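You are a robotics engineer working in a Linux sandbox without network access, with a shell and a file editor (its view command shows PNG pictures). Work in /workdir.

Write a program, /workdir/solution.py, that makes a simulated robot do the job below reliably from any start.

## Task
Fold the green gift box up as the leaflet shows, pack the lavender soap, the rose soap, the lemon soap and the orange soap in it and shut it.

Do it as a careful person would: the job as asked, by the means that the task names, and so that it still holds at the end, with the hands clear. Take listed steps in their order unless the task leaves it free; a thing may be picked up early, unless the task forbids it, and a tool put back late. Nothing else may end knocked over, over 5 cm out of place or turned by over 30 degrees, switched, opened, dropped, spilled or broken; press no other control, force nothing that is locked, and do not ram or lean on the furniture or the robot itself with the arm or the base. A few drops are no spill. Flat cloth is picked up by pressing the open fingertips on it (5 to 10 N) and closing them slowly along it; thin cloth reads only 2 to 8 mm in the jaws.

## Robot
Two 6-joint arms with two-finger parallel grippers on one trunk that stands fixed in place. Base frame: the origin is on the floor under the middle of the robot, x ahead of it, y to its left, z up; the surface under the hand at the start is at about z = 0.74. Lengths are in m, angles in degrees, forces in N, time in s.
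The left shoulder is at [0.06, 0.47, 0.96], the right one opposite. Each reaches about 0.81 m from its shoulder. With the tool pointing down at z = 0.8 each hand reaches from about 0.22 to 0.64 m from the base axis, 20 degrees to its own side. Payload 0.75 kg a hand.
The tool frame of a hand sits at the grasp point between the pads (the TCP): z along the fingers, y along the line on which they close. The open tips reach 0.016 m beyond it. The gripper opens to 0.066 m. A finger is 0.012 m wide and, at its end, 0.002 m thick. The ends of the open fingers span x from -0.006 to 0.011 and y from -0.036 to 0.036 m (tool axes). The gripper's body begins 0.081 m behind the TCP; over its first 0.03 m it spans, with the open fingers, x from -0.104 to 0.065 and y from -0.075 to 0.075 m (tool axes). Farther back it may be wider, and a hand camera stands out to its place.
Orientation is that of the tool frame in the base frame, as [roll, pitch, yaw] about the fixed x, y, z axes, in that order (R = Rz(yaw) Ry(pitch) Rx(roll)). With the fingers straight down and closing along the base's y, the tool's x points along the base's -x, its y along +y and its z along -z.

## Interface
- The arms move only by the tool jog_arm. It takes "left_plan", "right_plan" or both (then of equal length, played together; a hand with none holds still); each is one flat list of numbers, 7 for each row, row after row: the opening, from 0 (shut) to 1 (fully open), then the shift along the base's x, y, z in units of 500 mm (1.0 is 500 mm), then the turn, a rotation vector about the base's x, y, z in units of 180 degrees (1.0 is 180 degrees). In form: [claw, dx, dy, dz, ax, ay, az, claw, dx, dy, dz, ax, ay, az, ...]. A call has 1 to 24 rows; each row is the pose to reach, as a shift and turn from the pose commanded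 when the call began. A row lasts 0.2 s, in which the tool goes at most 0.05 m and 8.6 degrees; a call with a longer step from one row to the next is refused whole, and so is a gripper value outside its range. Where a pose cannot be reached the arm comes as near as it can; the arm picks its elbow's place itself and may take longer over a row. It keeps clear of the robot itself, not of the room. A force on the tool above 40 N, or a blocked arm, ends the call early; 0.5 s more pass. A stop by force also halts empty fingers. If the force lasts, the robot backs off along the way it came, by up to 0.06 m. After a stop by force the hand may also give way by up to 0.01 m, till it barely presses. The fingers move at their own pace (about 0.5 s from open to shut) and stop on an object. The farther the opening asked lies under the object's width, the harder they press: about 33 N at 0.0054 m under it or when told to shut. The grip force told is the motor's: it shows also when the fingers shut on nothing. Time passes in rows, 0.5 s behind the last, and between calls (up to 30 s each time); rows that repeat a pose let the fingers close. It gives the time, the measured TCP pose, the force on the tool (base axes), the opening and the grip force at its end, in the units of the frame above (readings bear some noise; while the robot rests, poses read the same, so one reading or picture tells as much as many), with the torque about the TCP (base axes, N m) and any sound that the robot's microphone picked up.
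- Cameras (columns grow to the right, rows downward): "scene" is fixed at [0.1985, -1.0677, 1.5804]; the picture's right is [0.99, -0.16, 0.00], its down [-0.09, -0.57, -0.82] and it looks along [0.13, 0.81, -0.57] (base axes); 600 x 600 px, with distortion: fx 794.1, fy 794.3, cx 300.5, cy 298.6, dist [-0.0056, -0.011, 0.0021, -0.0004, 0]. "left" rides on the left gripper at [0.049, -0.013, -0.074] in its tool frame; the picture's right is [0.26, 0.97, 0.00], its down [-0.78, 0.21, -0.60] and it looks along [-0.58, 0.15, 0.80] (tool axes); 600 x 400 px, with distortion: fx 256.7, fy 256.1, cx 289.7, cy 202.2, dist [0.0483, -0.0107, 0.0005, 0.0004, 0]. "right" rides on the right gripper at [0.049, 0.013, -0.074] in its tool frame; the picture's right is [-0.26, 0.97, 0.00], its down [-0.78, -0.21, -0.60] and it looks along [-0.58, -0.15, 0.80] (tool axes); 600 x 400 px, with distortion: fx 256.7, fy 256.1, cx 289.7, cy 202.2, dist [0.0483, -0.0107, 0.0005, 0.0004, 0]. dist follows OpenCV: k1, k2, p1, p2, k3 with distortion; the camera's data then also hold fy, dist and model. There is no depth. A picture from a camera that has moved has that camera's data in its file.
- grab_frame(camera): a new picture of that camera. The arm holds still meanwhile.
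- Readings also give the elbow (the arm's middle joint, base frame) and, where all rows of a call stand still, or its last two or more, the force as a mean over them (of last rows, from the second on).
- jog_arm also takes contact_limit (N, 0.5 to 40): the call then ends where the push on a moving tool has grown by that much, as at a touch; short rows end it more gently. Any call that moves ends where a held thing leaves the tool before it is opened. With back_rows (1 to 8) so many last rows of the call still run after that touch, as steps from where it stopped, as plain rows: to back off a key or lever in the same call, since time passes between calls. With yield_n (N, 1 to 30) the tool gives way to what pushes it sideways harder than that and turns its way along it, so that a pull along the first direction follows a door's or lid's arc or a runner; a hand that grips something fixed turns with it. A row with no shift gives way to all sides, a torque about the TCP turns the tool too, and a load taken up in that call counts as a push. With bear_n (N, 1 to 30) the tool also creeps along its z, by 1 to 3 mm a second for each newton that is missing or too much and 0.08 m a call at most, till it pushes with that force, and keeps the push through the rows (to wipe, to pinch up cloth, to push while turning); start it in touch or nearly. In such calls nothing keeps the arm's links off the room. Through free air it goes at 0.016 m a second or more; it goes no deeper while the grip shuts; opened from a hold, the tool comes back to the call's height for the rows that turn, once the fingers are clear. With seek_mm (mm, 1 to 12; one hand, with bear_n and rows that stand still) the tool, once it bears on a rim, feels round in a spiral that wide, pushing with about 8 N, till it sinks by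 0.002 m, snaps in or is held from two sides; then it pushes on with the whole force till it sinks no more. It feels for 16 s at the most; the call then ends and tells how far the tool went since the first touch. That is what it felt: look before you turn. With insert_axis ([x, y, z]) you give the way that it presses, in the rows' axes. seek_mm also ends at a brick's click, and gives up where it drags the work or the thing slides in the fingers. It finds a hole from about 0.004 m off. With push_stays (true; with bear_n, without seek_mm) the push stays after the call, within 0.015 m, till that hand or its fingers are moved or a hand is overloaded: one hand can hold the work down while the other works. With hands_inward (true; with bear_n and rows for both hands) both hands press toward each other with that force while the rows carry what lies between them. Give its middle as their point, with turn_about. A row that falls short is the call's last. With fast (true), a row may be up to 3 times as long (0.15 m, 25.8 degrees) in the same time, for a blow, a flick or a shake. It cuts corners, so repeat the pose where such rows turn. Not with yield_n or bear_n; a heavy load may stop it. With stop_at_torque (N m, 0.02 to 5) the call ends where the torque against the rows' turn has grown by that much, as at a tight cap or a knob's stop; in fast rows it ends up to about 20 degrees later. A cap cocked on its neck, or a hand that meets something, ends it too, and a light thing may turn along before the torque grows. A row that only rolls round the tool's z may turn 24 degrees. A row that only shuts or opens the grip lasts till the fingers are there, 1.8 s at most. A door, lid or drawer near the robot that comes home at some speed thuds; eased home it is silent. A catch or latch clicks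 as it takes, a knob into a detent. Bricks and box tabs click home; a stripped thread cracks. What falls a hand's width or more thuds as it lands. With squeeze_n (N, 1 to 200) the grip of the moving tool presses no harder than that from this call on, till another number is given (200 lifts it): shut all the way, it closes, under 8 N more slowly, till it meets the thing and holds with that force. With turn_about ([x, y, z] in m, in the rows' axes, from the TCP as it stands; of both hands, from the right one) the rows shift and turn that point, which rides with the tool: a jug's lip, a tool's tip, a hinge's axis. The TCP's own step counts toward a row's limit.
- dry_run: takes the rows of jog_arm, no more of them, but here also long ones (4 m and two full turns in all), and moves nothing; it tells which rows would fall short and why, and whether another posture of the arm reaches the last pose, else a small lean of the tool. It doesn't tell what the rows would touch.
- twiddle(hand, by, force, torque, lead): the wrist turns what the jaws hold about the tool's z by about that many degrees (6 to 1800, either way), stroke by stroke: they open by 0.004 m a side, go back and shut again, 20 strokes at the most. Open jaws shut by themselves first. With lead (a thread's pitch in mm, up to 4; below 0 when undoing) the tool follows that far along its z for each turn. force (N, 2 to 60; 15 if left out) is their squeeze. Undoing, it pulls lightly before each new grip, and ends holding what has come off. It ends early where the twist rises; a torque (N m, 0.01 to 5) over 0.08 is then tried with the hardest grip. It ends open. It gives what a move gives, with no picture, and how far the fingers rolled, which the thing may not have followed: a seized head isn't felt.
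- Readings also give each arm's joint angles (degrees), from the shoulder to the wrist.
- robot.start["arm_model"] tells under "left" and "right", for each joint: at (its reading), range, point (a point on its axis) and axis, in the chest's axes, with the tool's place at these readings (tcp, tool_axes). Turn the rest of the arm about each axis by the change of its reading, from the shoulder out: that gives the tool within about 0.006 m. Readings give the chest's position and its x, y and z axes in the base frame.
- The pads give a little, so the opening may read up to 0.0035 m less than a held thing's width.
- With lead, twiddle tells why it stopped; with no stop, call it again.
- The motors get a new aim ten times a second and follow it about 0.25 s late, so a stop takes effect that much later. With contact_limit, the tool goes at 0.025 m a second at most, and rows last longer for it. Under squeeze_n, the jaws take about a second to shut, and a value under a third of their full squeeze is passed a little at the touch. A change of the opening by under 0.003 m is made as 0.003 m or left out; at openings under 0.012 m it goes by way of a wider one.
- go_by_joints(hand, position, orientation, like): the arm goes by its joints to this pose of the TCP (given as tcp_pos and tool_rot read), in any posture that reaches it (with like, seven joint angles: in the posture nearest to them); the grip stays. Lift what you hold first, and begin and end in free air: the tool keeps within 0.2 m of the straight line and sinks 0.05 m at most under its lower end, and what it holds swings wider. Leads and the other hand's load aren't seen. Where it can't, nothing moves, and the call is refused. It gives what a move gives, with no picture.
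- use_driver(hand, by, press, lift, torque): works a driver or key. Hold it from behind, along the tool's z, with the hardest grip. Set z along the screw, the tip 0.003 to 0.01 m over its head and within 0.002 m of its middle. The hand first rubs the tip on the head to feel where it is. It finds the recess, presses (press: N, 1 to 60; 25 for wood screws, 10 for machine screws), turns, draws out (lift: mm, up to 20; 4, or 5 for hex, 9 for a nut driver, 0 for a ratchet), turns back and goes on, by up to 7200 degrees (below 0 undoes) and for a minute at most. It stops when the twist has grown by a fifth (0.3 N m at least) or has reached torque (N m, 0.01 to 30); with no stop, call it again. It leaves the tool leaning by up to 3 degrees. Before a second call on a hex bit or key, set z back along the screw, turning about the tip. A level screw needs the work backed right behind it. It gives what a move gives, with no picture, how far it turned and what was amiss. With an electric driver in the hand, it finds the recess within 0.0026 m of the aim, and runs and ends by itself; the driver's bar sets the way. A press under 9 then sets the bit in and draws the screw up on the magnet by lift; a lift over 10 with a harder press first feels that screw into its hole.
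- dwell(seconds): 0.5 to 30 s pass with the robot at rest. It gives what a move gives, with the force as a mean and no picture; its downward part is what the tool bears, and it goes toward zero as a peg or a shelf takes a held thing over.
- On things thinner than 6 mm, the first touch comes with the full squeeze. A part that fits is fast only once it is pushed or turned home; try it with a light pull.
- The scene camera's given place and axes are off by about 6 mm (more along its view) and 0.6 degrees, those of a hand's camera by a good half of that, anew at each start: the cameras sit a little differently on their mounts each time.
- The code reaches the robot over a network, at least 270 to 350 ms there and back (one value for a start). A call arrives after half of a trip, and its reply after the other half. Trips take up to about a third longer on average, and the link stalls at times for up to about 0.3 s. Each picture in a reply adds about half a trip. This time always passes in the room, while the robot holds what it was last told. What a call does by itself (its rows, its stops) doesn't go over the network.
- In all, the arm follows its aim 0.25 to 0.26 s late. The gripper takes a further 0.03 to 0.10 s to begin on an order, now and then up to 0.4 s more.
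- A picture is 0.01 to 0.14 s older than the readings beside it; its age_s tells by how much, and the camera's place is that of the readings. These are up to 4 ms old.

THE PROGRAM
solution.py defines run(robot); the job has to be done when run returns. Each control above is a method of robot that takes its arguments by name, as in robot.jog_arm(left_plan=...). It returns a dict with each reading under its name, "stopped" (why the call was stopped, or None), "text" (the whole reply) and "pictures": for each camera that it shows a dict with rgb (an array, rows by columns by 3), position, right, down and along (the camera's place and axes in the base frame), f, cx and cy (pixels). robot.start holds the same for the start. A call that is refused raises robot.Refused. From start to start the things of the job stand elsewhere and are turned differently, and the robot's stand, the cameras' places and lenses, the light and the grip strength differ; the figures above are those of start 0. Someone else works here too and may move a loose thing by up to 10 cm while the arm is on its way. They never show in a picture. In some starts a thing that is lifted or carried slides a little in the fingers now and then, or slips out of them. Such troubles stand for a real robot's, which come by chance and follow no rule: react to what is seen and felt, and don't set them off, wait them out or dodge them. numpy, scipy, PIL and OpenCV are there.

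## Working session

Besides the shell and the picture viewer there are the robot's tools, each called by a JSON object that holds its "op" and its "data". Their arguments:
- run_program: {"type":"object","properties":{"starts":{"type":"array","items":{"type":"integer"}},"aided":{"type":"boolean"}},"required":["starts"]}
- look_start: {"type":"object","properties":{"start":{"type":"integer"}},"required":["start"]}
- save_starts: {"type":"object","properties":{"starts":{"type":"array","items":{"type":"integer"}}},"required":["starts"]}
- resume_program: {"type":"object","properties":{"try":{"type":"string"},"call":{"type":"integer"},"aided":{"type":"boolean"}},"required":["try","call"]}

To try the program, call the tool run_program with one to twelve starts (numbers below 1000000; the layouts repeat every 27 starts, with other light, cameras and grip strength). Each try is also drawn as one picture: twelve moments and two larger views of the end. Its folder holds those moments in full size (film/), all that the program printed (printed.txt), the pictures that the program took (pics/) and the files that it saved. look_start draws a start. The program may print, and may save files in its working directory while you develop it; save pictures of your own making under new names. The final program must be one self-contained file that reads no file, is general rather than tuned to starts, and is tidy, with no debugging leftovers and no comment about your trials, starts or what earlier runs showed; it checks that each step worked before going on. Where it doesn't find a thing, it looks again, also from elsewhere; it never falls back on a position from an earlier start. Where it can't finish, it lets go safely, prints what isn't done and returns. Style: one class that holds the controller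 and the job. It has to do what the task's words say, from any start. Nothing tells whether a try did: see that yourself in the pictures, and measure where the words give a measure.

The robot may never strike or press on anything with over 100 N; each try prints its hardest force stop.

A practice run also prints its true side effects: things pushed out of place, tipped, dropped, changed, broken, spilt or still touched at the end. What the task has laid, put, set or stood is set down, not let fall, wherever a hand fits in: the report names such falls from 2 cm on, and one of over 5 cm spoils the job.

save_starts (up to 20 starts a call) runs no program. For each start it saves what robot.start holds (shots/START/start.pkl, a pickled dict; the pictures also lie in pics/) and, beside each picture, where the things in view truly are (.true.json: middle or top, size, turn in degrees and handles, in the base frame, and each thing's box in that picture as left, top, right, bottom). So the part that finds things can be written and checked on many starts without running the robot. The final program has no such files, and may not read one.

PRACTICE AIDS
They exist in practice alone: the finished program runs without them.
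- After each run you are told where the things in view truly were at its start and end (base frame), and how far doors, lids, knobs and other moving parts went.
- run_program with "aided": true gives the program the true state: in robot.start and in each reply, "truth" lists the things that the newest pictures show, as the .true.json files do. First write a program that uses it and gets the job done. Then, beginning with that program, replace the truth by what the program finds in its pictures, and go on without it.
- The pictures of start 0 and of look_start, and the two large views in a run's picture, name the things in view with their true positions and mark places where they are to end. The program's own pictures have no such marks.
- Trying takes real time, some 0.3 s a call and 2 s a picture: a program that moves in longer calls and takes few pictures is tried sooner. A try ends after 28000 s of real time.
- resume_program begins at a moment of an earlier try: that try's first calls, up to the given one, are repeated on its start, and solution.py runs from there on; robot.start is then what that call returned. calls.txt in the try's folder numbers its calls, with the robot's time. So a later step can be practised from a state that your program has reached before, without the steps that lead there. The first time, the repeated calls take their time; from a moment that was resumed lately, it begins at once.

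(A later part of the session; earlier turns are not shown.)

View /workdir/dev/v.png

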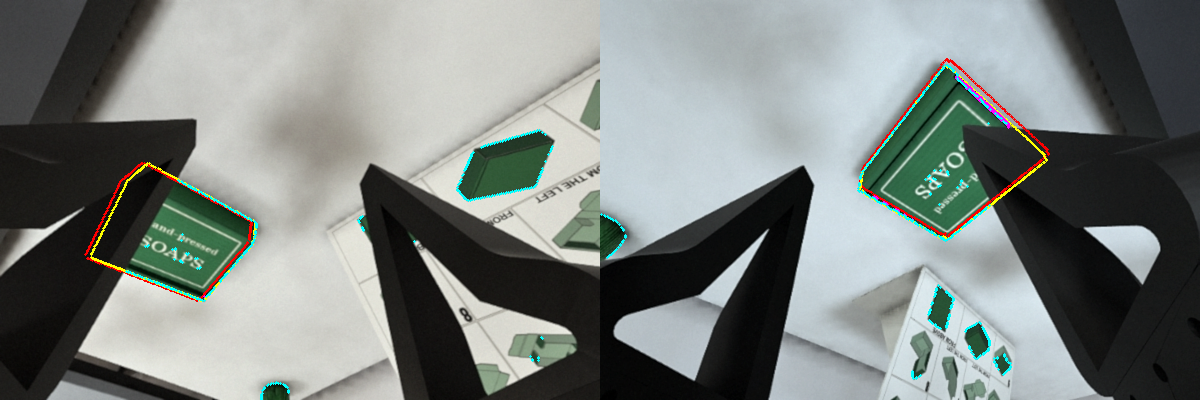

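```bash
cd /workdir; ls src dev; wc -l src/*; cat src/a_head.py src/b_motion.py
```

```text
dev:
P.npy
a1.py
a2.py
a3.py
aid.py
ba.py
base.py
build.sh
c1.py
c2.py
cal.json
cal.py
cand.pkl
check.py
e1.py
e2.py
e3.py
e4.py
ed.py
f1.py
fake.py
flat.py
geo.py
half.json
id.py
id2.py
job.py
k.py
k2.py
kin.py
last.sh
lay.py
lib.py
m0.png
m1.png
m2.png
mont.py
motion.py
o1.py
opt.py
ov.py
p1.py
q1.py
q2.py
q3.py
rs.sh
s.sh
s1.py
s2.py
see.py
src_ctx10_start
src_ctx11_start
src_ctx9_pinchwings
strip.py
sum.py
t1.py
true_pose.json
util.py
v.png
v2.png
w1.py
x.py
x1.py
xb.py

src:
a_head.py
b_motion.py
c_see.py
d_hands.py
e_fold.py
f_job.py
z_aid.py
  155 src/a_head.py
  180 src/b_motion.py
  275 src/c_see.py
  346 src/d_hands.py
  331 src/e_fold.py
   73 src/f_job.py
   91 src/z_aid.py
 1451 total
"""Folds the green gift box from its flat blank, packs the four soaps and shuts it. Lengths are in mm, angles in degrees."""
import itertools
import re
from functools import partial

import cv2
import numpy as np
from scipy import ndimage
from scipy.linalg import block_diag
from scipy.spatial import cKDTree
from scipy.spatial.distance import cdist
from scipy.spatial.transform import Rotation

HANDS = ("left", "right")
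OTHER = {"left": "right", "right": "left"}
SHOULDER = {"left": np.array([60, 470, 960.0]), "right": np.array([60, -470, 960.0])}
JOINTS = [0, 1, 3, 4, 5, 6]
STIFFNESS = np.array([3, 2.8, 6.5, 1.0, 0.9, 0.2])
TABLE = 740.0
OPEN = 66.0
TRIES = 8
UP = np.array([0, 0, 1.0])
DOWN = np.diag([-1.0, 1.0, -1.0])

# What is estimated from the pictures: the box's x, y and yaw, the errors of the joints' readings and of the cameras' mounts.
BOX = slice(0, 3)
OFFSET = {"left": slice(3, 9), "right": slice(9, 15), "scene": slice(0, 0)}
MOUNT = {"left": slice(15, 21), "right": slice(21, 27), "scene": slice(27, 33)}
SPREAD = np.r_[1, 1, 1, [1, 1, 1, 2.5, 2.5, 1.5] * 2, [2.5, 2.5, 2.5, 0.3, 0.3, 0.3] * 2, 5, 5, 8, 0.5, 0.5, 0.5]

# Where the hands look down from: x, y, height, heading and lean. The low places serve while the blank lies flat.
LOOKOUTS = ({"left": (320, 240, 240, -60, -5), "right": (330, -170, 240, 60, 0)},
            {"left": (330, 60, 250, -15, -10), "right": (400, -350, 250, 0, -10)},
            {"left": (400, 300, 260, -50, -10), "right": (340, -80, 260, 10, -10)})
LOW_LOOKOUTS = ({"left": (380, 330, 130, -85, 25), "right": (380, -20, 130, 85, 5)},
                {"left": (380, 80, 130, 55, 5), "right": (330, -220, 130, 40, 25)},
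                {"left": (320, 320, 200, 85, -15), "right": (320, 50, 130, -80, -15)})

# Each soap's colour, as the logarithms of its red and blue against its green, and its place in the box.
SOAPS = {"lavender": (0.18 + 0.41j, (36, 31)), "rose": (0.30 + 0.08j, (-36, 31)),
         "lemon": (0.07 - 0.61j, (36, -23)), "orange": (0.38 - 0.52j, (-36, -23))}

# For the panels that are folded over on the table, by the way they point: the hand that lifts one, with its heading and
# lean; the other hand's distance from the crease, its leans and its force; and where the pinned panel is to lie.
STANCES = {(1, 0): ("left", -90, 22, 103, (-12, -19, 21), 20, (355, 30)),
           (-1, 0): ("right", 90, 20, 103, (42, 0, -21), 16, (405, 20)),
           (0, 1): ("left", 0, 5, 115, (0, -25, 15), 18, (365, 60))}

# How far the tray is rocked back while its lid lies on the table; where it is packed and shut, and with how much slack.
ROCKED = 43
PACKING = (360, -35, 8), (14, 20, 6)

# The states in which the front wall, the back wall and the lid may be found after work on them.
FRONT_GUESSES = [dict(zip(("front wall", "wall top", "inner wall"), angles))
                 for angles in ((90, 90, 90), (53, 30, 5), (52, 43, 66), (15, 15, 0), (0, 0, 0))]
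BACK_GUESSES = [{"base": base, "back wall": wall} for base, wall in ((38, 38), (0, 38), (0, 5))]
LID_GUESSES = [{"back wall": wall, "lid": lid, "lid flap": flap} for wall, lid, flap in ((90, 90, 88), (85, 75, 70), (60, 50, 55), (45, 10, 50))]


def sin(degrees):
    return np.sin(np.radians(degrees))


def cos(degrees):
    return np.cos(np.radians(degrees))


def bearing(vector):
    return np.degrees(np.arctan2(vector[1], vector[0]))


def rot(vector):
    """Rotation matrix of a rotation vector in radians."""
    return cv2.Rodrigues(np.asarray(vector, float))[0]


def log(matrix):
    """Rotation vector, in radians, of a rotation matrix."""
    return Rotation.from_matrix(matrix).as_rotvec()


def yawed(degrees):
    return rot([0, 0, np.radians(degrees)])


def mirrored(half):
    return half + [(-u, v) for u, v in half[::-1]]


def make_panels():
    """The blank, in mm about the middle of its base: parent, hinge point, way out from it, outline."""
    panels = {
        "base": (None, (0, 76.5), (0, -1), mirrored([(86.5, -76.5), (86.5, 76.5)])),
        "front wall": ("base", (0, -76.5), (0, -1), mirrored([(86.5, -124.75), (86.5, -76.5)])),
        "wall top": ("front wall", (0, -124.75), (0, -1), mirrored([(84, -131.5), (84.3, -124.75)])),
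        "inner wall": ("wall top", (0, -131.5), (0, -1), mirrored([(81.2, -178), (84, -131.5)])),
        "back wall": ("base", (0, 76.5), (0, 1), mirrored([(86, 76.5), (86, 124.75)])),
        "lid": ("back wall", (0, 124.75), (0, 1), mirrored([(82.5, 124.75), (82, 267.7)])),
        "lid flap": ("lid", (0, 267.7), (0, 1), mirrored([(76.5, 267.7), (65.2, 307.4)]))}
    for name, sign in (("left", -1), ("right", 1)):
        for part, parent, hinge, way, outline in (
                ("side", "base", (86.5, 0), (1, 0), [(86.5, -73.2), (135, -73.2), (135, 73.2), (86.5, 73.2)]),
                ("front ear", name + " side", (111, -73.2), (0, -1),
                 [(89.5, -73.2), (89.5, -133.4), (123.2, -133.5), (133.2, -113.2), (133, -73.2)]),
                ("back ear", name + " side", (111, 73.2), (0, 1),
                 [(89.5, 73.2), (132.7, 73.2), (132.8, 109.1), (122.6, 129.2), (89.5, 129.3)]),
                ("tab", "inner wall", (47, -178), (0, -1), [(29, -178), (32, -181), (62, -181), (65, -178)]),
                ("lid wing", "lid", (82, 205), (1, 0),
                 [(82, 131.9), (90.3, 133.6), (100.9, 141.1), (112.5, 157.3), (121.8, 175.5), (121.6, 245.8), (82, 260.9)])):
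            hinge, way, *outline = [(sign * u, v) for u, v in [hinge, way] + outline[::sign]]
            panels[f"{name} {part}"] = (parent, hinge, way, outline)
    return panels


PANELS = make_panels()


def folded(angles):
    """Turn and shift of each panel's middle plane in the box's frame, for the given crease angles. The base's own angle
    is how far it is rocked up on its back edge."""
    places = {}
    for name, (parent, hinge, way, _) in PANELS.items():
        frame, shift = places[parent] if parent else (np.eye(3), 1.5 * UP)
        turn = rot(np.array([way[1], -way[0], 0]) * np.radians(angles.get(name, 0)))
        pivot = np.array([*hinge, 0])
        places[name] = (frame @ turn, shift + frame @ (pivot - turn @ pivot))
    return places


def make_slabs():
    """For each panel: the planes that bound it, points along its edges with their directions, and the same for the
    middles of its cut faces."""
    slabs = {}
    for name, (*_, outline) in PANELS.items():
        corners = np.c_[outline, np.zeros(len(outline))]
        sides = np.roll(corners, -1, 0) - corners
        lengths = np.linalg.norm(sides, axis=1)
        normals = np.cross(sides / lengths[:, None], [0, 0, 1])
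        normals *= np.sign(np.sum(normals * (corners - corners.mean(0)), 1))[:, None]
        planes = np.vstack([np.c_[normals, np.sum(normals * corners, 1)], [0, 0, 1, 1.5], [0, 0, -1, 1.5]])
        rim = [(*(corner + side * share + [0, 0, face]), *(side / length))
               for corner, side, length in zip(corners, sides, lengths) for face in (-1.5, 1.5)
               for share in (np.arange(int(length / 3) + 1) + 0.5) / (int(length / 3) + 1)]
        rim = np.array(rim)
        cuts = rim[rim[:, 2] > 0] * [1, 1, 0, 1, 1, 1]
        for other, (parent, hinge, way, _) in PANELS.items():
            if parent and name in (other, parent):
                cuts = cuts[np.abs((cuts[:, :2] - hinge) @ way) > 0.1]
        slabs[name] = planes, rim, cuts
    return slabs


SLABS = make_slabs()


class GiftBoxPacker:
    """The arms' controller, the reading of the pictures, and the job.

    A pose is a TCP, the tool's axes and an opening. The box's own frame lies in the middle of its base, with its first
    axis toward the right side and its second toward the lid."""

    def __init__(self, robot):
        self.robot, self.reading = robot, robot.start
        self.chain, self.aim, self.push = {}, {}, {}
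        self.opening, self.goal, self.force, self.strain = {}, {}, {}, {}
        for hand in HANDS:
            model = robot.start["arm_model"][hand]
            chest, axes = SHOULDER[hand] * UP, np.array(model["axis"])[JOINTS]
            self.chain[hand] = dict(
                zero=np.radians(np.array(model["at"])[JOINTS]),
                points=np.array(model["point"])[JOINTS] * 1000 + chest,
                axes=axes / np.linalg.norm(axes, axis=1)[:, None],
                tcp=np.array(model["tcp"]) * 1000 + chest,
                frame=rot(log(np.array(model["tool_axes"]).T)),
                limits=np.radians(np.array(model["range"])[JOINTS]))
            self.aim[hand], self.goal[hand] = self.joints(hand), self.joints(hand)
            self.push[hand], self.strain[hand] = np.zeros((2, 6))
            self.force[hand], self.opening[hand] = np.zeros(3), self.width(hand)
        self.white = {camera: self.cast(picture) for camera, picture in robot.start["pictures"].items()}
        self.state, self.doubt = np.zeros(len(SPREAD)), np.diag(SPREAD ** 2)
        self.angles, self.locked = dict.fromkeys(PANELS, 0.0), set()
        self.views, self.soaps, self.carried = [], {}, None
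        self.clicked = self.calibrated = False

    # ---------------------------------------------------------------- the arms

    def joints(self, hand):
        return np.radians(np.array(self.reading[hand + "_joint angles"])[JOINTS])

    def width(self, hand):
        return self.reading[hand + "_width"] * 1000

    def offset(self, hand):
        return np.radians(self.state[OFFSET[hand]])

    def forward(self, hand, q):
        """TCP, tool axes and Jacobian of an arm at the joint angles q."""
        chain = self.chain[hand]
        frame, shift, axes, points = np.eye(3), np.zeros(3), [], []
        for axis, point, angle in zip(chain["axes"], chain["points"], q - chain["zero"]):
            axes.append(frame @ axis)
            points.append(frame @ point + shift)
            turn = rot(axis * angle)
            shift = shift + frame @ (point - turn @ point)
            frame = frame @ turn
        tcp = frame @ chain["tcp"] + shift
        axes = np.array(axes)
        return tcp, frame @ chain["frame"], np.vstack([np.cross(axes, tcp - points).T, axes.T])

    def inverse(self, hand, tcp, frame, q):
        """Joint angles near q that give a pose."""
        weight = np.array([1, 1, 1, 200, 200, 200.0])
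        for _ in range(40):
            at, axes, jacobian = self.forward(hand, q)
            error = np.r_[tcp - at, log(frame @ axes.T)] * weight
            if np.abs(error).max() < 0.01:
                return q
            jacobian = jacobian * weight[:, None]
            step = np.linalg.solve(jacobian.T @ jacobian + np.eye(6), jacobian.T @ error)
            q = np.clip(q + step * min(1, 0.3 / np.abs(step).max()), *self.chain[hand]["limits"].T)
        raise RuntimeError(f"the {hand} hand does not reach {tcp.round()}")

    def stretch(self, hand, pose):
        """How far a pose takes the wrist from the shoulder."""
        return np.linalg.norm(pose[0] - 200 * pose[1][:, 2] - SHOULDER[hand])

    def reaches(self, hand, pose):
        """Whether a pose leaves the wrist well within reach, and clear of the trunk."""
        return pose[0][0] - 200 * pose[1][0, 2] > 250 and 240 < self.stretch(hand, pose) < 590

    def tool(self, hand):
        """The pose that a hand is in."""
        return (*self.forward(hand, self.joints(hand) + self.offset(hand))[:2], self.opening[hand])

    def target(self, hand):
        """The pose that a hand was sent to."""
        return (*self.forward(hand, self.goal[hand] + self.offset(hand))[:2], self.opening[hand])

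    def tip(self, hand, finger=0):
        tcp, frame, _ = self.tool(hand)
        return tcp + frame @ [3.5, finger * self.width(hand) / 2, 16]

    def trace(self, hand, way, pace):
        """Joint readings and openings, row by row, along straight legs through the given poses."""
        (tcp, frame, opening), q, rows = self.target(hand), self.goal[hand] + self.offset(hand), []
        for to, axes, width in way:
            turn = log(axes @ frame.T)
            count = int(np.ceil(max(np.linalg.norm(to - tcp) / pace, np.degrees(np.linalg.norm(turn)) / min(6, pace / 3), 1e-3)))
            for k in np.arange(1, count + 1) / count:
                q = self.inverse(hand, tcp + k * (to - tcp), rot(k * turn) @ frame, q)
                rows.append((q - self.offset(hand), opening + k * (width - opening)))
            tcp, frame, opening = to, axes, width
        return rows

    def move(self, ways, pace=22.0, forces=None, **options):
        """Takes the hands through poses, pace mm a row, while what their fingertips push with changes to the given
        forces."""
        forces = forces or {}
        plans = {hand: [(self.goal[hand], self.opening[hand])] for hand in forces}
        plans.update({hand: self.trace(hand, way, pace) for hand, way in ways.items()})
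        change = {hand: forces.get(hand, self.force[hand]) - self.force[hand] for hand in plans}
        count = max(max(len(plans[hand]), int(np.linalg.norm(change[hand]) / 4) + 1) for hand in plans)
        last, steps = {hand: (self.aim[hand], self.opening[hand]) for hand in plans}, []
        for k in range(count):
            step = {hand: self.lead(hand, *rows[min(k, len(rows) - 1)], self.force[hand] + change[hand] / count)
                    for hand, rows in plans.items()}
            parts = 1
            for hand in plans:
                (a, axes, _), (b, turned, _) = self.forward(hand, last[hand][0]), self.forward(hand, step[hand][0])
                parts = int(np.ceil(max(parts, np.linalg.norm(b - a) / 45, np.degrees(np.linalg.norm(log(turned @ axes.T))) / 7.5)))
            for share in np.arange(1, parts + 1) / parts:
                steps.append({hand: [a + share * (b - a) for a, b in zip(last[hand], step[hand])] for hand in plans})
            last = step
        for first in range(0, len(steps), 24):
            self.play(steps[first:first + 24], options)

    def go(self, hand, *way, pace=8, force=None, **options):
        """Moves one hand."""
        self.move({hand: way}, pace, None if force is None else {hand: force}, **options)

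    def lead(self, hand, goal, opening, force):
        """The aim that takes the soft joints to a goal against the arm's weight, their friction and a force."""
        _, axes, jacobian = self.forward(hand, goal)
        lever = (np.cross(jacobian[3:].T, 130 * axes[:, 2])[:, 2] - jacobian[2]) / 1000
        torque = (jacobian[:3].T + np.cross(jacobian[3:].T, 16 * axes[:, 2])) @ force / 1000
        sag = np.array([0, -0.2, 0.35, -0.03, 0.03, 0]) + lever * [0, 3.4, 0, 6.3, 4, 0]
        band = np.array([0.18, 0.33 + 1.9 * abs(lever[1] - torque[1] / 25), 0.45, 0.17, 0.26, 0.17])
        band *= 1 + 0.02 * np.linalg.norm(force)
        strain = torque / STIFFNESS
        step = np.degrees(goal - self.goal[hand]) + strain - self.strain[hand]
        self.push[hand] = np.clip(self.push[hand] + step / 0.15, -1, 1)
        self.goal[hand], self.opening[hand], self.force[hand], self.strain[hand] = goal, opening, force, strain
        return goal + np.radians(strain - sag + band * self.push[hand]), opening

    def call(self, control, **arguments):
        try:
            self.reading = control(**arguments)
        except self.robot.Refused as refusal:
            raise RuntimeError(str(refusal)) from refusal
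        self.clicked |= "click" in str(self.reading.get("heard"))

    def play(self, steps, options):
        """Sends rows of joint aims and openings. A stop leaves both hands slack where they are."""
        arguments = {}
        for hand in steps[0]:
            tcp, frame, _ = self.forward(hand, self.aim[hand])
            flat = []
            for aim, opening in (step[hand] for step in steps):
                to, axes, _ = self.forward(hand, aim)
                flat += [min(max(opening / OPEN, 0), 1), *((to - tcp) / 500), *(log(axes @ frame.T) / np.pi)]
            arguments[hand + "_plan"] = [float(value) for value in flat]
        self.call(self.robot.jog_arm, **arguments, **options)
        why = self.reading["stopped"] or ("a row fell short" if "short" in self.reading["text"] else "")
        row = re.search(r"row (\d+)", why)
        for hand, (aim, opening) in steps[min(int(row.group(1)), len(steps)) - 1 if row else -1].items():
            self.aim[hand], self.opening[hand] = aim, opening if why else self.opening[hand]
        for hand in HANDS * bool(why):
            self.goal[hand], self.strain[hand], self.push[hand] = self.joints(hand), np.zeros(6), np.zeros(6)
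            self.aim[hand], _ = self.lead(hand, self.joints(hand), self.opening[hand], np.zeros(3))
        if why:
            raise RuntimeError(why)

    def anchor(self, hand, pose):
        """Goes to a pose by the joints; the commanded pose is exactly known from then on."""
        tcp, frame, _ = pose
        aim = self.inverse(hand, tcp, frame, self.chain[hand]["zero"])
        self.call(self.robot.go_by_joints, hand=hand, position=(tcp / 1000).tolist(), like=np.insert(np.degrees(aim), 2, 0).tolist(),
                  orientation=Rotation.from_matrix(frame).as_euler("xyz", degrees=True).tolist())
        self.aim[hand] = aim
        self.goal[hand], self.push[hand] = self.joints(hand), np.zeros(6)
        self.force[hand], self.strain[hand] = np.zeros(3), np.zeros(6)

    def wait(self, seconds):
        self.call(self.robot.dwell, seconds=seconds)
```

```bash
cd /workdir; cat src/d_hands.py
```

```text
    # ---------------------------------------------------------------- the hands at the table

    def place(self, point, heading, side=0, back=0, opening=0, finger=0):
        """The pose that puts the end of a finger on a point, with the hand leaning sideways and back."""
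        frame = yawed(heading) @ DOWN @ rot([np.radians(side), 0, 0]) @ rot([0, -np.radians(back), 0])
        return point + 4.5 * abs(sin(back)) * UP - frame @ [3.5, finger * opening / 2, 16], frame, opening

    def pose(self, point, heading, *lean, **grip):
        """The same in the box's frame."""
        return self.place(self.world(point), self.box[2] + heading, *lean, **grip)

    def natural(self, hand, point):
        """A pose for the shut fingertips that leans toward the hand's shoulder as far as the reach asks."""
        way = (point - SHOULDER[hand])[:2]
        return self.place(point, bearing(way), 0, np.degrees(np.arcsin(np.clip((np.linalg.norm(way) - 558) / 216, sin(10), 0.8))))

    def shifted(self, pose, height):
        return (pose[0] + height * UP, *pose[1:])

    def above(self, hand, pose, height=110):
        """The way up from where a hand is and over to above a pose."""
        return [self.shifted(end, max(TABLE + height - end[0][2], 0)) for end in (self.target(hand), pose)]

    def lookout(self, hand, spots=LOOKOUTS[0]):
        x, y, height, heading, back = spots[hand]
        return self.place(np.array([x, y, TABLE + height]), heading, 0, back, OPEN)

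    def rest(self, spots=LOOKOUTS[0]):
        self.move({hand: self.above(hand, self.lookout(hand, spots), 130) for hand in HANDS}, 40)

    def home(self):
        for hand in HANDS:
            self.anchor(hand, self.lookout(hand))

    def make_way(self, hand):
        """Takes the other hand out of a hand's way."""
        self.rest({hand: LOOKOUTS[0][hand], OTHER[hand]: (320, SHOULDER[OTHER[hand]][1] * 0.7, 210, 0, -10)})

    def survey(self, guesses=(), soaps=()):
        """Looks down on the table, also from elsewhere, until the box and the soaps asked for are found."""
        found = False
        for spots in LOOKOUTS:
            self.rest(spots)
            views = [self.grab(hand) for hand in HANDS]
            if not found:
                found = self.box.any() and self.explain(views, guesses, 12, 0.06)
            if not found:
                self.search(views)
                found = self.explain(views, guesses, 20, 0.1 if spots is LOOKOUTS[0] else 0.2)
            if any(name not in self.soaps for name in soaps):
                views.insert(0, self.grab("scene"))
            self.views = views + self.views[:10]
            for view in views:
                self.soaps.update(self.soaps_in(view))
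            self.note(survey=found)
            if found and all(name in self.soaps for name in soaps):
                return
        raise RuntimeError("a soap is not to be seen" if found else "the box is not to be seen")

    def recover(self):
        """Puts down or lets go of what the hands hold, and takes them clear."""
        def attempt(action, *arguments, **options):
            try:
                action(*arguments, **options)
            except RuntimeError as trouble:
                print(f"While letting go: {trouble}")
        if self.carried is not None and self.width("right") > 12:
            attempt(self.put_down, self.carried, 74)
        self.carried = None
        for hand in HANDS:
            tcp, frame, opening = self.tool(hand)
            opening = OPEN if self.width(hand) > 1.5 else opening
            attempt(self.go, hand, (tcp, frame, opening), force=np.zeros(3), squeeze_n=200)
            attempt(self.go, hand, (tcp - 45 * frame[:, 2], frame, opening))
        for hand in HANDS:
            attempt(self.go, hand, self.above(hand, self.target(hand), 170)[0], pace=20)
        attempt(self.home)

    def bear(self, force, *hands):
        self.move({}, forces=dict.fromkeys(hands, -force * UP))

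    def press(self, poses, force, height=3):
        """Sets fingertips down on something of a known height, and presses on it."""
        self.move({hand: self.above(hand, pose) + [self.shifted(pose, 25)] for hand, pose in poses.items()}, 30)
        self.move({hand: [pose] for hand, pose in poses.items()}, 7)
        self.bear(force, *poses)
        for hand in poses:
            self.feel(hand, height)

    def release(self, *hands):
        poses = {hand: self.tool(hand) for hand in hands}
        self.move({hand: [pose] for hand, pose in poses.items()}, forces=dict.fromkeys(hands, np.zeros(3)))
        self.move({hand: [self.shifted(pose, by) for by in (3, 12, 40)] for hand, pose in poses.items()}, 10)

    def hold(self, hand, spot, lean, force):
        """Pins the box under a hand's shut fingertips."""
        self.press({hand: self.pose((*spot, 3), *lean)}, force)

    def draw(self, hand, goal):
        """Draws the box to a place under the fingertips that pin it."""
        force, start, shift, (tcp, frame, _) = self.force[hand], self.tip(hand)[:2], goal - self.box[:2], self.target(hand)
        if np.linalg.norm(shift) > 6:
            self.go(hand, (tcp + [*shift, 0], frame, 0), force=np.array([*(3 * shift / np.linalg.norm(shift)), -12]))
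            self.move({}, forces={hand: force})
            self.box[:2] += self.tip(hand)[:2] - start

    def slide(self, goal, spots):
        """Slides the box to a pose under fingertips pressed on the given spots."""
        self.press({hand: self.natural(hand, self.world((*spot, 3))) for hand, spot in spots.items()}, 12 if len(spots) == 1 else 8)
        count = int(np.abs((goal - self.box) * [1, 1, 3]).max() / 12) + 1
        boxes = np.linspace(self.box, goal, count + 1)[1:]
        self.move({hand: [self.natural(hand, self.world((*spot, 3), box)) for box in boxes] for hand, spot in spots.items()})
        self.box[:] = goal
        self.release(*spots)

    def slide_toward(self, goal, slack):
        """Slides the box under one hand; when it is near enough to a pose, two hands turn it."""
        miss = goal - self.box
        turning = abs(miss[2]) > slack[2] and self.angles["base"] < 15
        unturned = np.array([min(goal[0], self.box[0]) if turning and abs(miss[2]) > 15 else goal[0], goal[1], self.box[2]])
        if np.linalg.norm(unturned - self.box) > 70 or not turning:
            spot = (0, 205 if self.angles["base"] > 15 else 25)
            y = self.world((*spot, 0))[1]
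            unturned[1] = unturned[1] if y > -50 else min(unturned[1], self.box[1] - y)
            self.slide(unturned, {"left" if y > -50 else "right": spot})
        else:
            spots = (160, -150) if self.angles["front wall"] < 10 else (200, -25)
            self.slide(goal + 0.2 * miss * UP, {hand: (np.clip(300 - self.world((0, v, 0))[0], 0, 65), v) for hand, v in zip(HANDS, spots)})

    def on_front(self, hand, z, opening=0, lie=None):
        """The pose with the fingertips on either side of the tray's front wall. The tray lies as it does, or at the
        given x, y and yaw and rocked back by so much."""
        *box, rock = (*self.box, self.angles["base"]) if lie is None else lie
        tcp, frame, _ = self.place(self.world((0, -72.5, z), box), box[2], 0, 20 * (hand == "right"))
        hinge, turn = self.world((0, 76.5, 1.5), box), rot(-np.radians(rock) * yawed(box[2])[:, 0])
        return hinge + turn @ (tcp - hinge), turn @ frame, opening

    def grasp(self, hand):
        """Takes the tray by its front wall."""
        self.make_way(hand)
        self.go(hand, *self.above(hand, self.on_front(hand, 90, OPEN), 110), self.on_front(hand, 75, OPEN), pace=30)
        self.look(hand)
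        self.go(hand, self.on_front(hand, 60, 40), self.on_front(hand, 22, 40), pace=12)
        self.go(hand, self.on_front(hand, 22), squeeze_n=200)
        self.note(("grip", round(self.width(hand), 1)), hand)
        if not 4 < self.width(hand) < 14:
            raise RuntimeError("the front wall is not between the fingers")

    def steer(self, hand, goal, rock):
        """Takes the tray that a hand holds toward a pose, rocked back by so much, as far as the hand reaches."""
        lies = list(np.linspace((*self.box, self.angles["base"]), (*goal, rock), 13))
        while len(lies) > 1 and not self.reaches(hand, self.on_front(hand, 22, 0, lies[-1])):
            lies.pop()
        self.go(hand, *(self.on_front(hand, 22, 0, lie) for lie in lies), pace=15, force=0 * UP)
        self.box[:], self.angles["base"] = lies[-1][:3], lies[-1][3]

    def let_go(self, hand):
        self.go(hand, self.on_front(hand, 22, 40))
        self.go(hand, self.on_front(hand, 75, 40), pace=15)
        self.go(hand, self.shifted(self.target(hand), 25), pace=15)

    def carry(self, hand, goal, rock):
        """Takes the tray toward a pose by its front wall. Rocked back it suits the left hand, and flat the right one."""
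        meanwhile = (max if hand == "left" else min)(self.angles["base"], rock)
        self.grasp(hand)
        self.steer(hand, self.box, meanwhile)
        self.steer(hand, goal, meanwhile)
        if self.reaches(hand, self.on_front(hand, 22, 0, (*self.box, rock))):
            self.steer(hand, self.box, rock)
        self.let_go(hand)

    def lies_at(self, goal, slack, rock=0):
        return (np.abs(goal - self.box) < slack).all() and abs(self.angles["base"] - rock) < 20

    def bring(self, goal, slack, rock=0):
        """Clears the room, and brings the box to within some slack of a pose, rocked back by so much."""
        for _ in range(7):
            self.clear_room()
            if self.lies_at(goal, slack, rock):
                return
            hands = [hand for hand in HANDS if self.locked and self.reaches(hand, self.on_front(hand, 75))]
            if hands:
                self.carry(min(hands, key=lambda hand: self.stretch(hand, self.on_front(hand, 22, 0, (*goal, rock)))), goal, rock)
            else:
                self.slide_toward(goal, slack)
            self.survey(BACK_GUESSES[:2] if self.angles["back wall"] > 20 else ())
        raise RuntimeError("the box does not come to its place")

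    # ---------------------------------------------------------------- the soaps

    def on_soap(self, soap, height, opening=0):
        """The pose whose fingertips are on either side of a soap, at a height."""
        return self.place(np.array([*soap[:2], TABLE + height]), soap[2], opening=opening)

    def footprint(self, soap, fingers=False):
        points = [(u, v, 0) for u in range(-30, 31, 12) for v in (-20, -7, 7, 20)] + fingers * [(0, 38, 0), (0, -38, 0)]
        return self.world(points, soap)

    def in_reach(self, soap):
        return self.reaches("right", self.on_soap(soap, 6))

    def is_aside(self, soap):
        return self.footprint(soap)[:, 1].max() < -300 and self.in_reach(soap)

    def free_spot(self, name):
        """A bare place for a soap, clear of the folding and of the other soaps."""
        others = [soap for other, soap in self.soaps.items() if other != name]
        for yaw, y, x in itertools.product((0, 45, -45, 90), (-350, -365, -335, -380, -395), range(300, 620, 10)):
            spot = np.array([x, y, yaw], float)
            room = self.footprint(spot, True)
            gaps = [min(cdist(room, self.footprint(soap)).min(), cdist(room[:-2], self.footprint(soap, True)).min()) for soap in others]
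            if (min(gaps, default=99) > 16 and self.is_aside(spot)
                    and np.mean(sum(self.sample(view, view["bare"], room) for view in self.views) > 0) > 0.95):
                return spot
        raise RuntimeError(f"there is no room for the {name} soap")

    def is_inside(self, soap):
        return bool(self.locked) and (np.abs(self.local((*soap[:2], 0))[:2]) < (86, 76)).all()

    def is_packed(self, name):
        soap = self.soaps.get(name)
        return soap is not None and self.is_inside(soap) and (np.abs(self.local((*soap[:2], 0))[:2] - SOAPS[name][1]) < 9).all()

    def elbow_room(self, name):
        """The least shift of a soap that leaves room for the fingers beside the other soaps and the tray."""
        others = np.vstack([self.footprint(soap) for other, soap in self.soaps.items() if other != name] + [1e4 * UP])
        for shift in sorted(np.mgrid[-80:81:16, -80:81:16].reshape(2, -1).T, key=np.linalg.norm):
            soap = self.soaps[name] + [*shift, 0]
            fingers = self.footprint(soap, True)[-2:] * 0.9 + 0.1 * self.world((0, 0, 0), soap)
            if (self.in_reach(soap) and cdist(fingers, others).min() > 8
                    and not (self.locked and (np.abs(self.local(self.footprint(soap, True))[:, :2]) < (100, 92)).all(1).any())):
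                return 1.4 * shift
        raise RuntimeError(f"the {name} soap is hemmed in")

    def drag(self, hand, soap, shift, floor=0):
        """Draws a soap along under a fingertip."""
        poses = [self.natural(hand, np.array([*point, TABLE + floor + 18])) for point in np.linspace(soap[:2], soap[:2] + shift, 6)]
        self.press({hand: poses[0]}, 6, floor + 18)
        self.go(hand, *poses[1:], pace=12)
        self.release(hand)
        soap[:2] += shift

    def approach(self, name):
        """Looks at a soap from near by, wherever it now is. One that the right hand cannot take as it lies is drawn to
        where it can, unless it is in the tray."""
        for _ in range(7):
            if name not in self.soaps:
                self.survey(soaps=[name])
            thought = self.soaps.pop(name)
            hand = "right" if np.linalg.norm((thought - SHOULDER["right"])[:2]) < 690 or thought[1] < 15 else "left"
            if np.linalg.norm(self.target(OTHER[hand])[0][:2] - thought[:2]) < 300:
                self.make_way(hand)
            way = (thought - SHOULDER[hand])[:2]
            beyond = way * max(1 - 585 / np.linalg.norm(way), 0)
            hover = self.on_soap((*(thought[:2] - beyond), bearing(way) if np.linalg.norm(beyond) > 6 else thought[2]), 80, OPEN)
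            self.go(hand, *self.above(hand, hover, 96), pace=40)
            self.soaps.update(self.soaps_in(self.grab(hand)))
            self.note(soap=name)
            soap = self.soaps.get(name)
            if soap is None or np.linalg.norm(soap[:2] - thought[:2]) > 20:
                continue
            if self.is_inside(soap):
                return
            if hand == "left":
                self.drag(hand, soap, (min(soap[0], 510), -25) - soap[:2])
            elif not self.in_reach(soap):
                self.drag(hand, soap, -way * (1 - 560 / np.linalg.norm(way)))
            elif self.elbow_room(name).any():
                self.drag(hand, soap, self.elbow_room(name))
            else:
                soap[2] = thought[2] + (soap[2] - thought[2] + 90) % 180 - 90
                return
        raise RuntimeError(f"the {name} soap cannot be got at")

    def pick_up(self, name):
        soap = self.soaps.pop(name)
        self.go("right", self.on_soap(soap, 40, 62), pace=25)
        self.go("right", self.on_soap(soap, 6, 62), pace=12)
        self.go("right", self.on_soap(soap, 6), squeeze_n=15)
        self.note(("soap", round(self.width("right"), 1)), "right")
        if not 34 < self.width("right") < 46:
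            raise RuntimeError(f"the {name} soap is not between the fingers")
        self.carried = soap
        self.go("right", self.on_soap(soap, 40), pace=15)

    def put_down(self, spot, height, floor=0):
        """Carries the soap over to a spot at a height, sets it down and lets go."""
        self.go("right", *self.above("right", self.on_soap(spot, height), height + 16), pace=30)
        if self.width("right") < 12:
            raise RuntimeError("the soap has slipped out")
        self.go("right", self.on_soap(spot, floor + 5), pace=10)
        self.go("right", self.on_soap(spot, floor + 5, 47), squeeze_n=200)
        self.carried = None
        self.go("right", self.on_soap(spot, 30, 47), self.on_soap(spot, 85, 47), pace=15)

    def in_the_way(self):
        return [name for name, soap in self.soaps.items() if not (self.is_aside(soap) or self.is_inside(soap))]

    def clear_room(self):
        """Lays aside the soaps that are in the way of the folding."""
        for _ in range(10):
            if len(self.soaps) < len(SOAPS):
                self.survey(soaps=SOAPS)
            if not self.in_the_way():
                return
            name = min(self.in_the_way(), key=lambda name: self.soaps[name][1])
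            self.approach(name)
            if name in self.in_the_way():
                spot = self.free_spot(name)
                self.pick_up(name)
                self.put_down(spot, 40)
                self.soaps[name] = spot
            if not self.in_the_way():
                self.survey(soaps=SOAPS)
        raise RuntimeError("the soaps do not stay aside")

    def look_inside(self):
        """Sees where the soaps lie in the tray; one that is not seen there has to be found again."""
        self.go("right", *self.above("right", self.pose((-40, 10, 130), 0, opening=OPEN), 100), pace=30)
        view = self.grab("right")
        self.explain([view], (), 4, 0.25)
        self.soaps = {name: soap for name, soap in self.soaps.items() if not self.is_inside(soap)}
        self.soaps.update(self.soaps_in(view, 3))
        self.note(survey=True)

    def pack(self, name):
        """Puts a soap in its place in the tray, or draws it there if it lies elsewhere in it."""
        if not self.lies_at(*PACKING):
            self.bring(*PACKING)
        self.approach(name)
        if self.is_packed(name):
            return
        if self.is_inside(self.soaps[name]):
            self.drag("right", self.soaps[name], (self.world((*SOAPS[name][1], 0)) - self.soaps[name])[:2], 3)
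        else:
            self.pick_up(name)
            self.go("right", self.pose((0, -150, 45), 0), self.pose((0, -125, 80), 0), pace=30)
            self.look("right", moved=4)
            self.put_down(np.array([*self.world((*SOAPS[name][1], 0))[:2], self.box[2]]), 70, 3)
        self.look_inside()

    def pack_soaps(self):
        for name in SOAPS:
            if not self.is_packed(name):
                self.pack(name)
```

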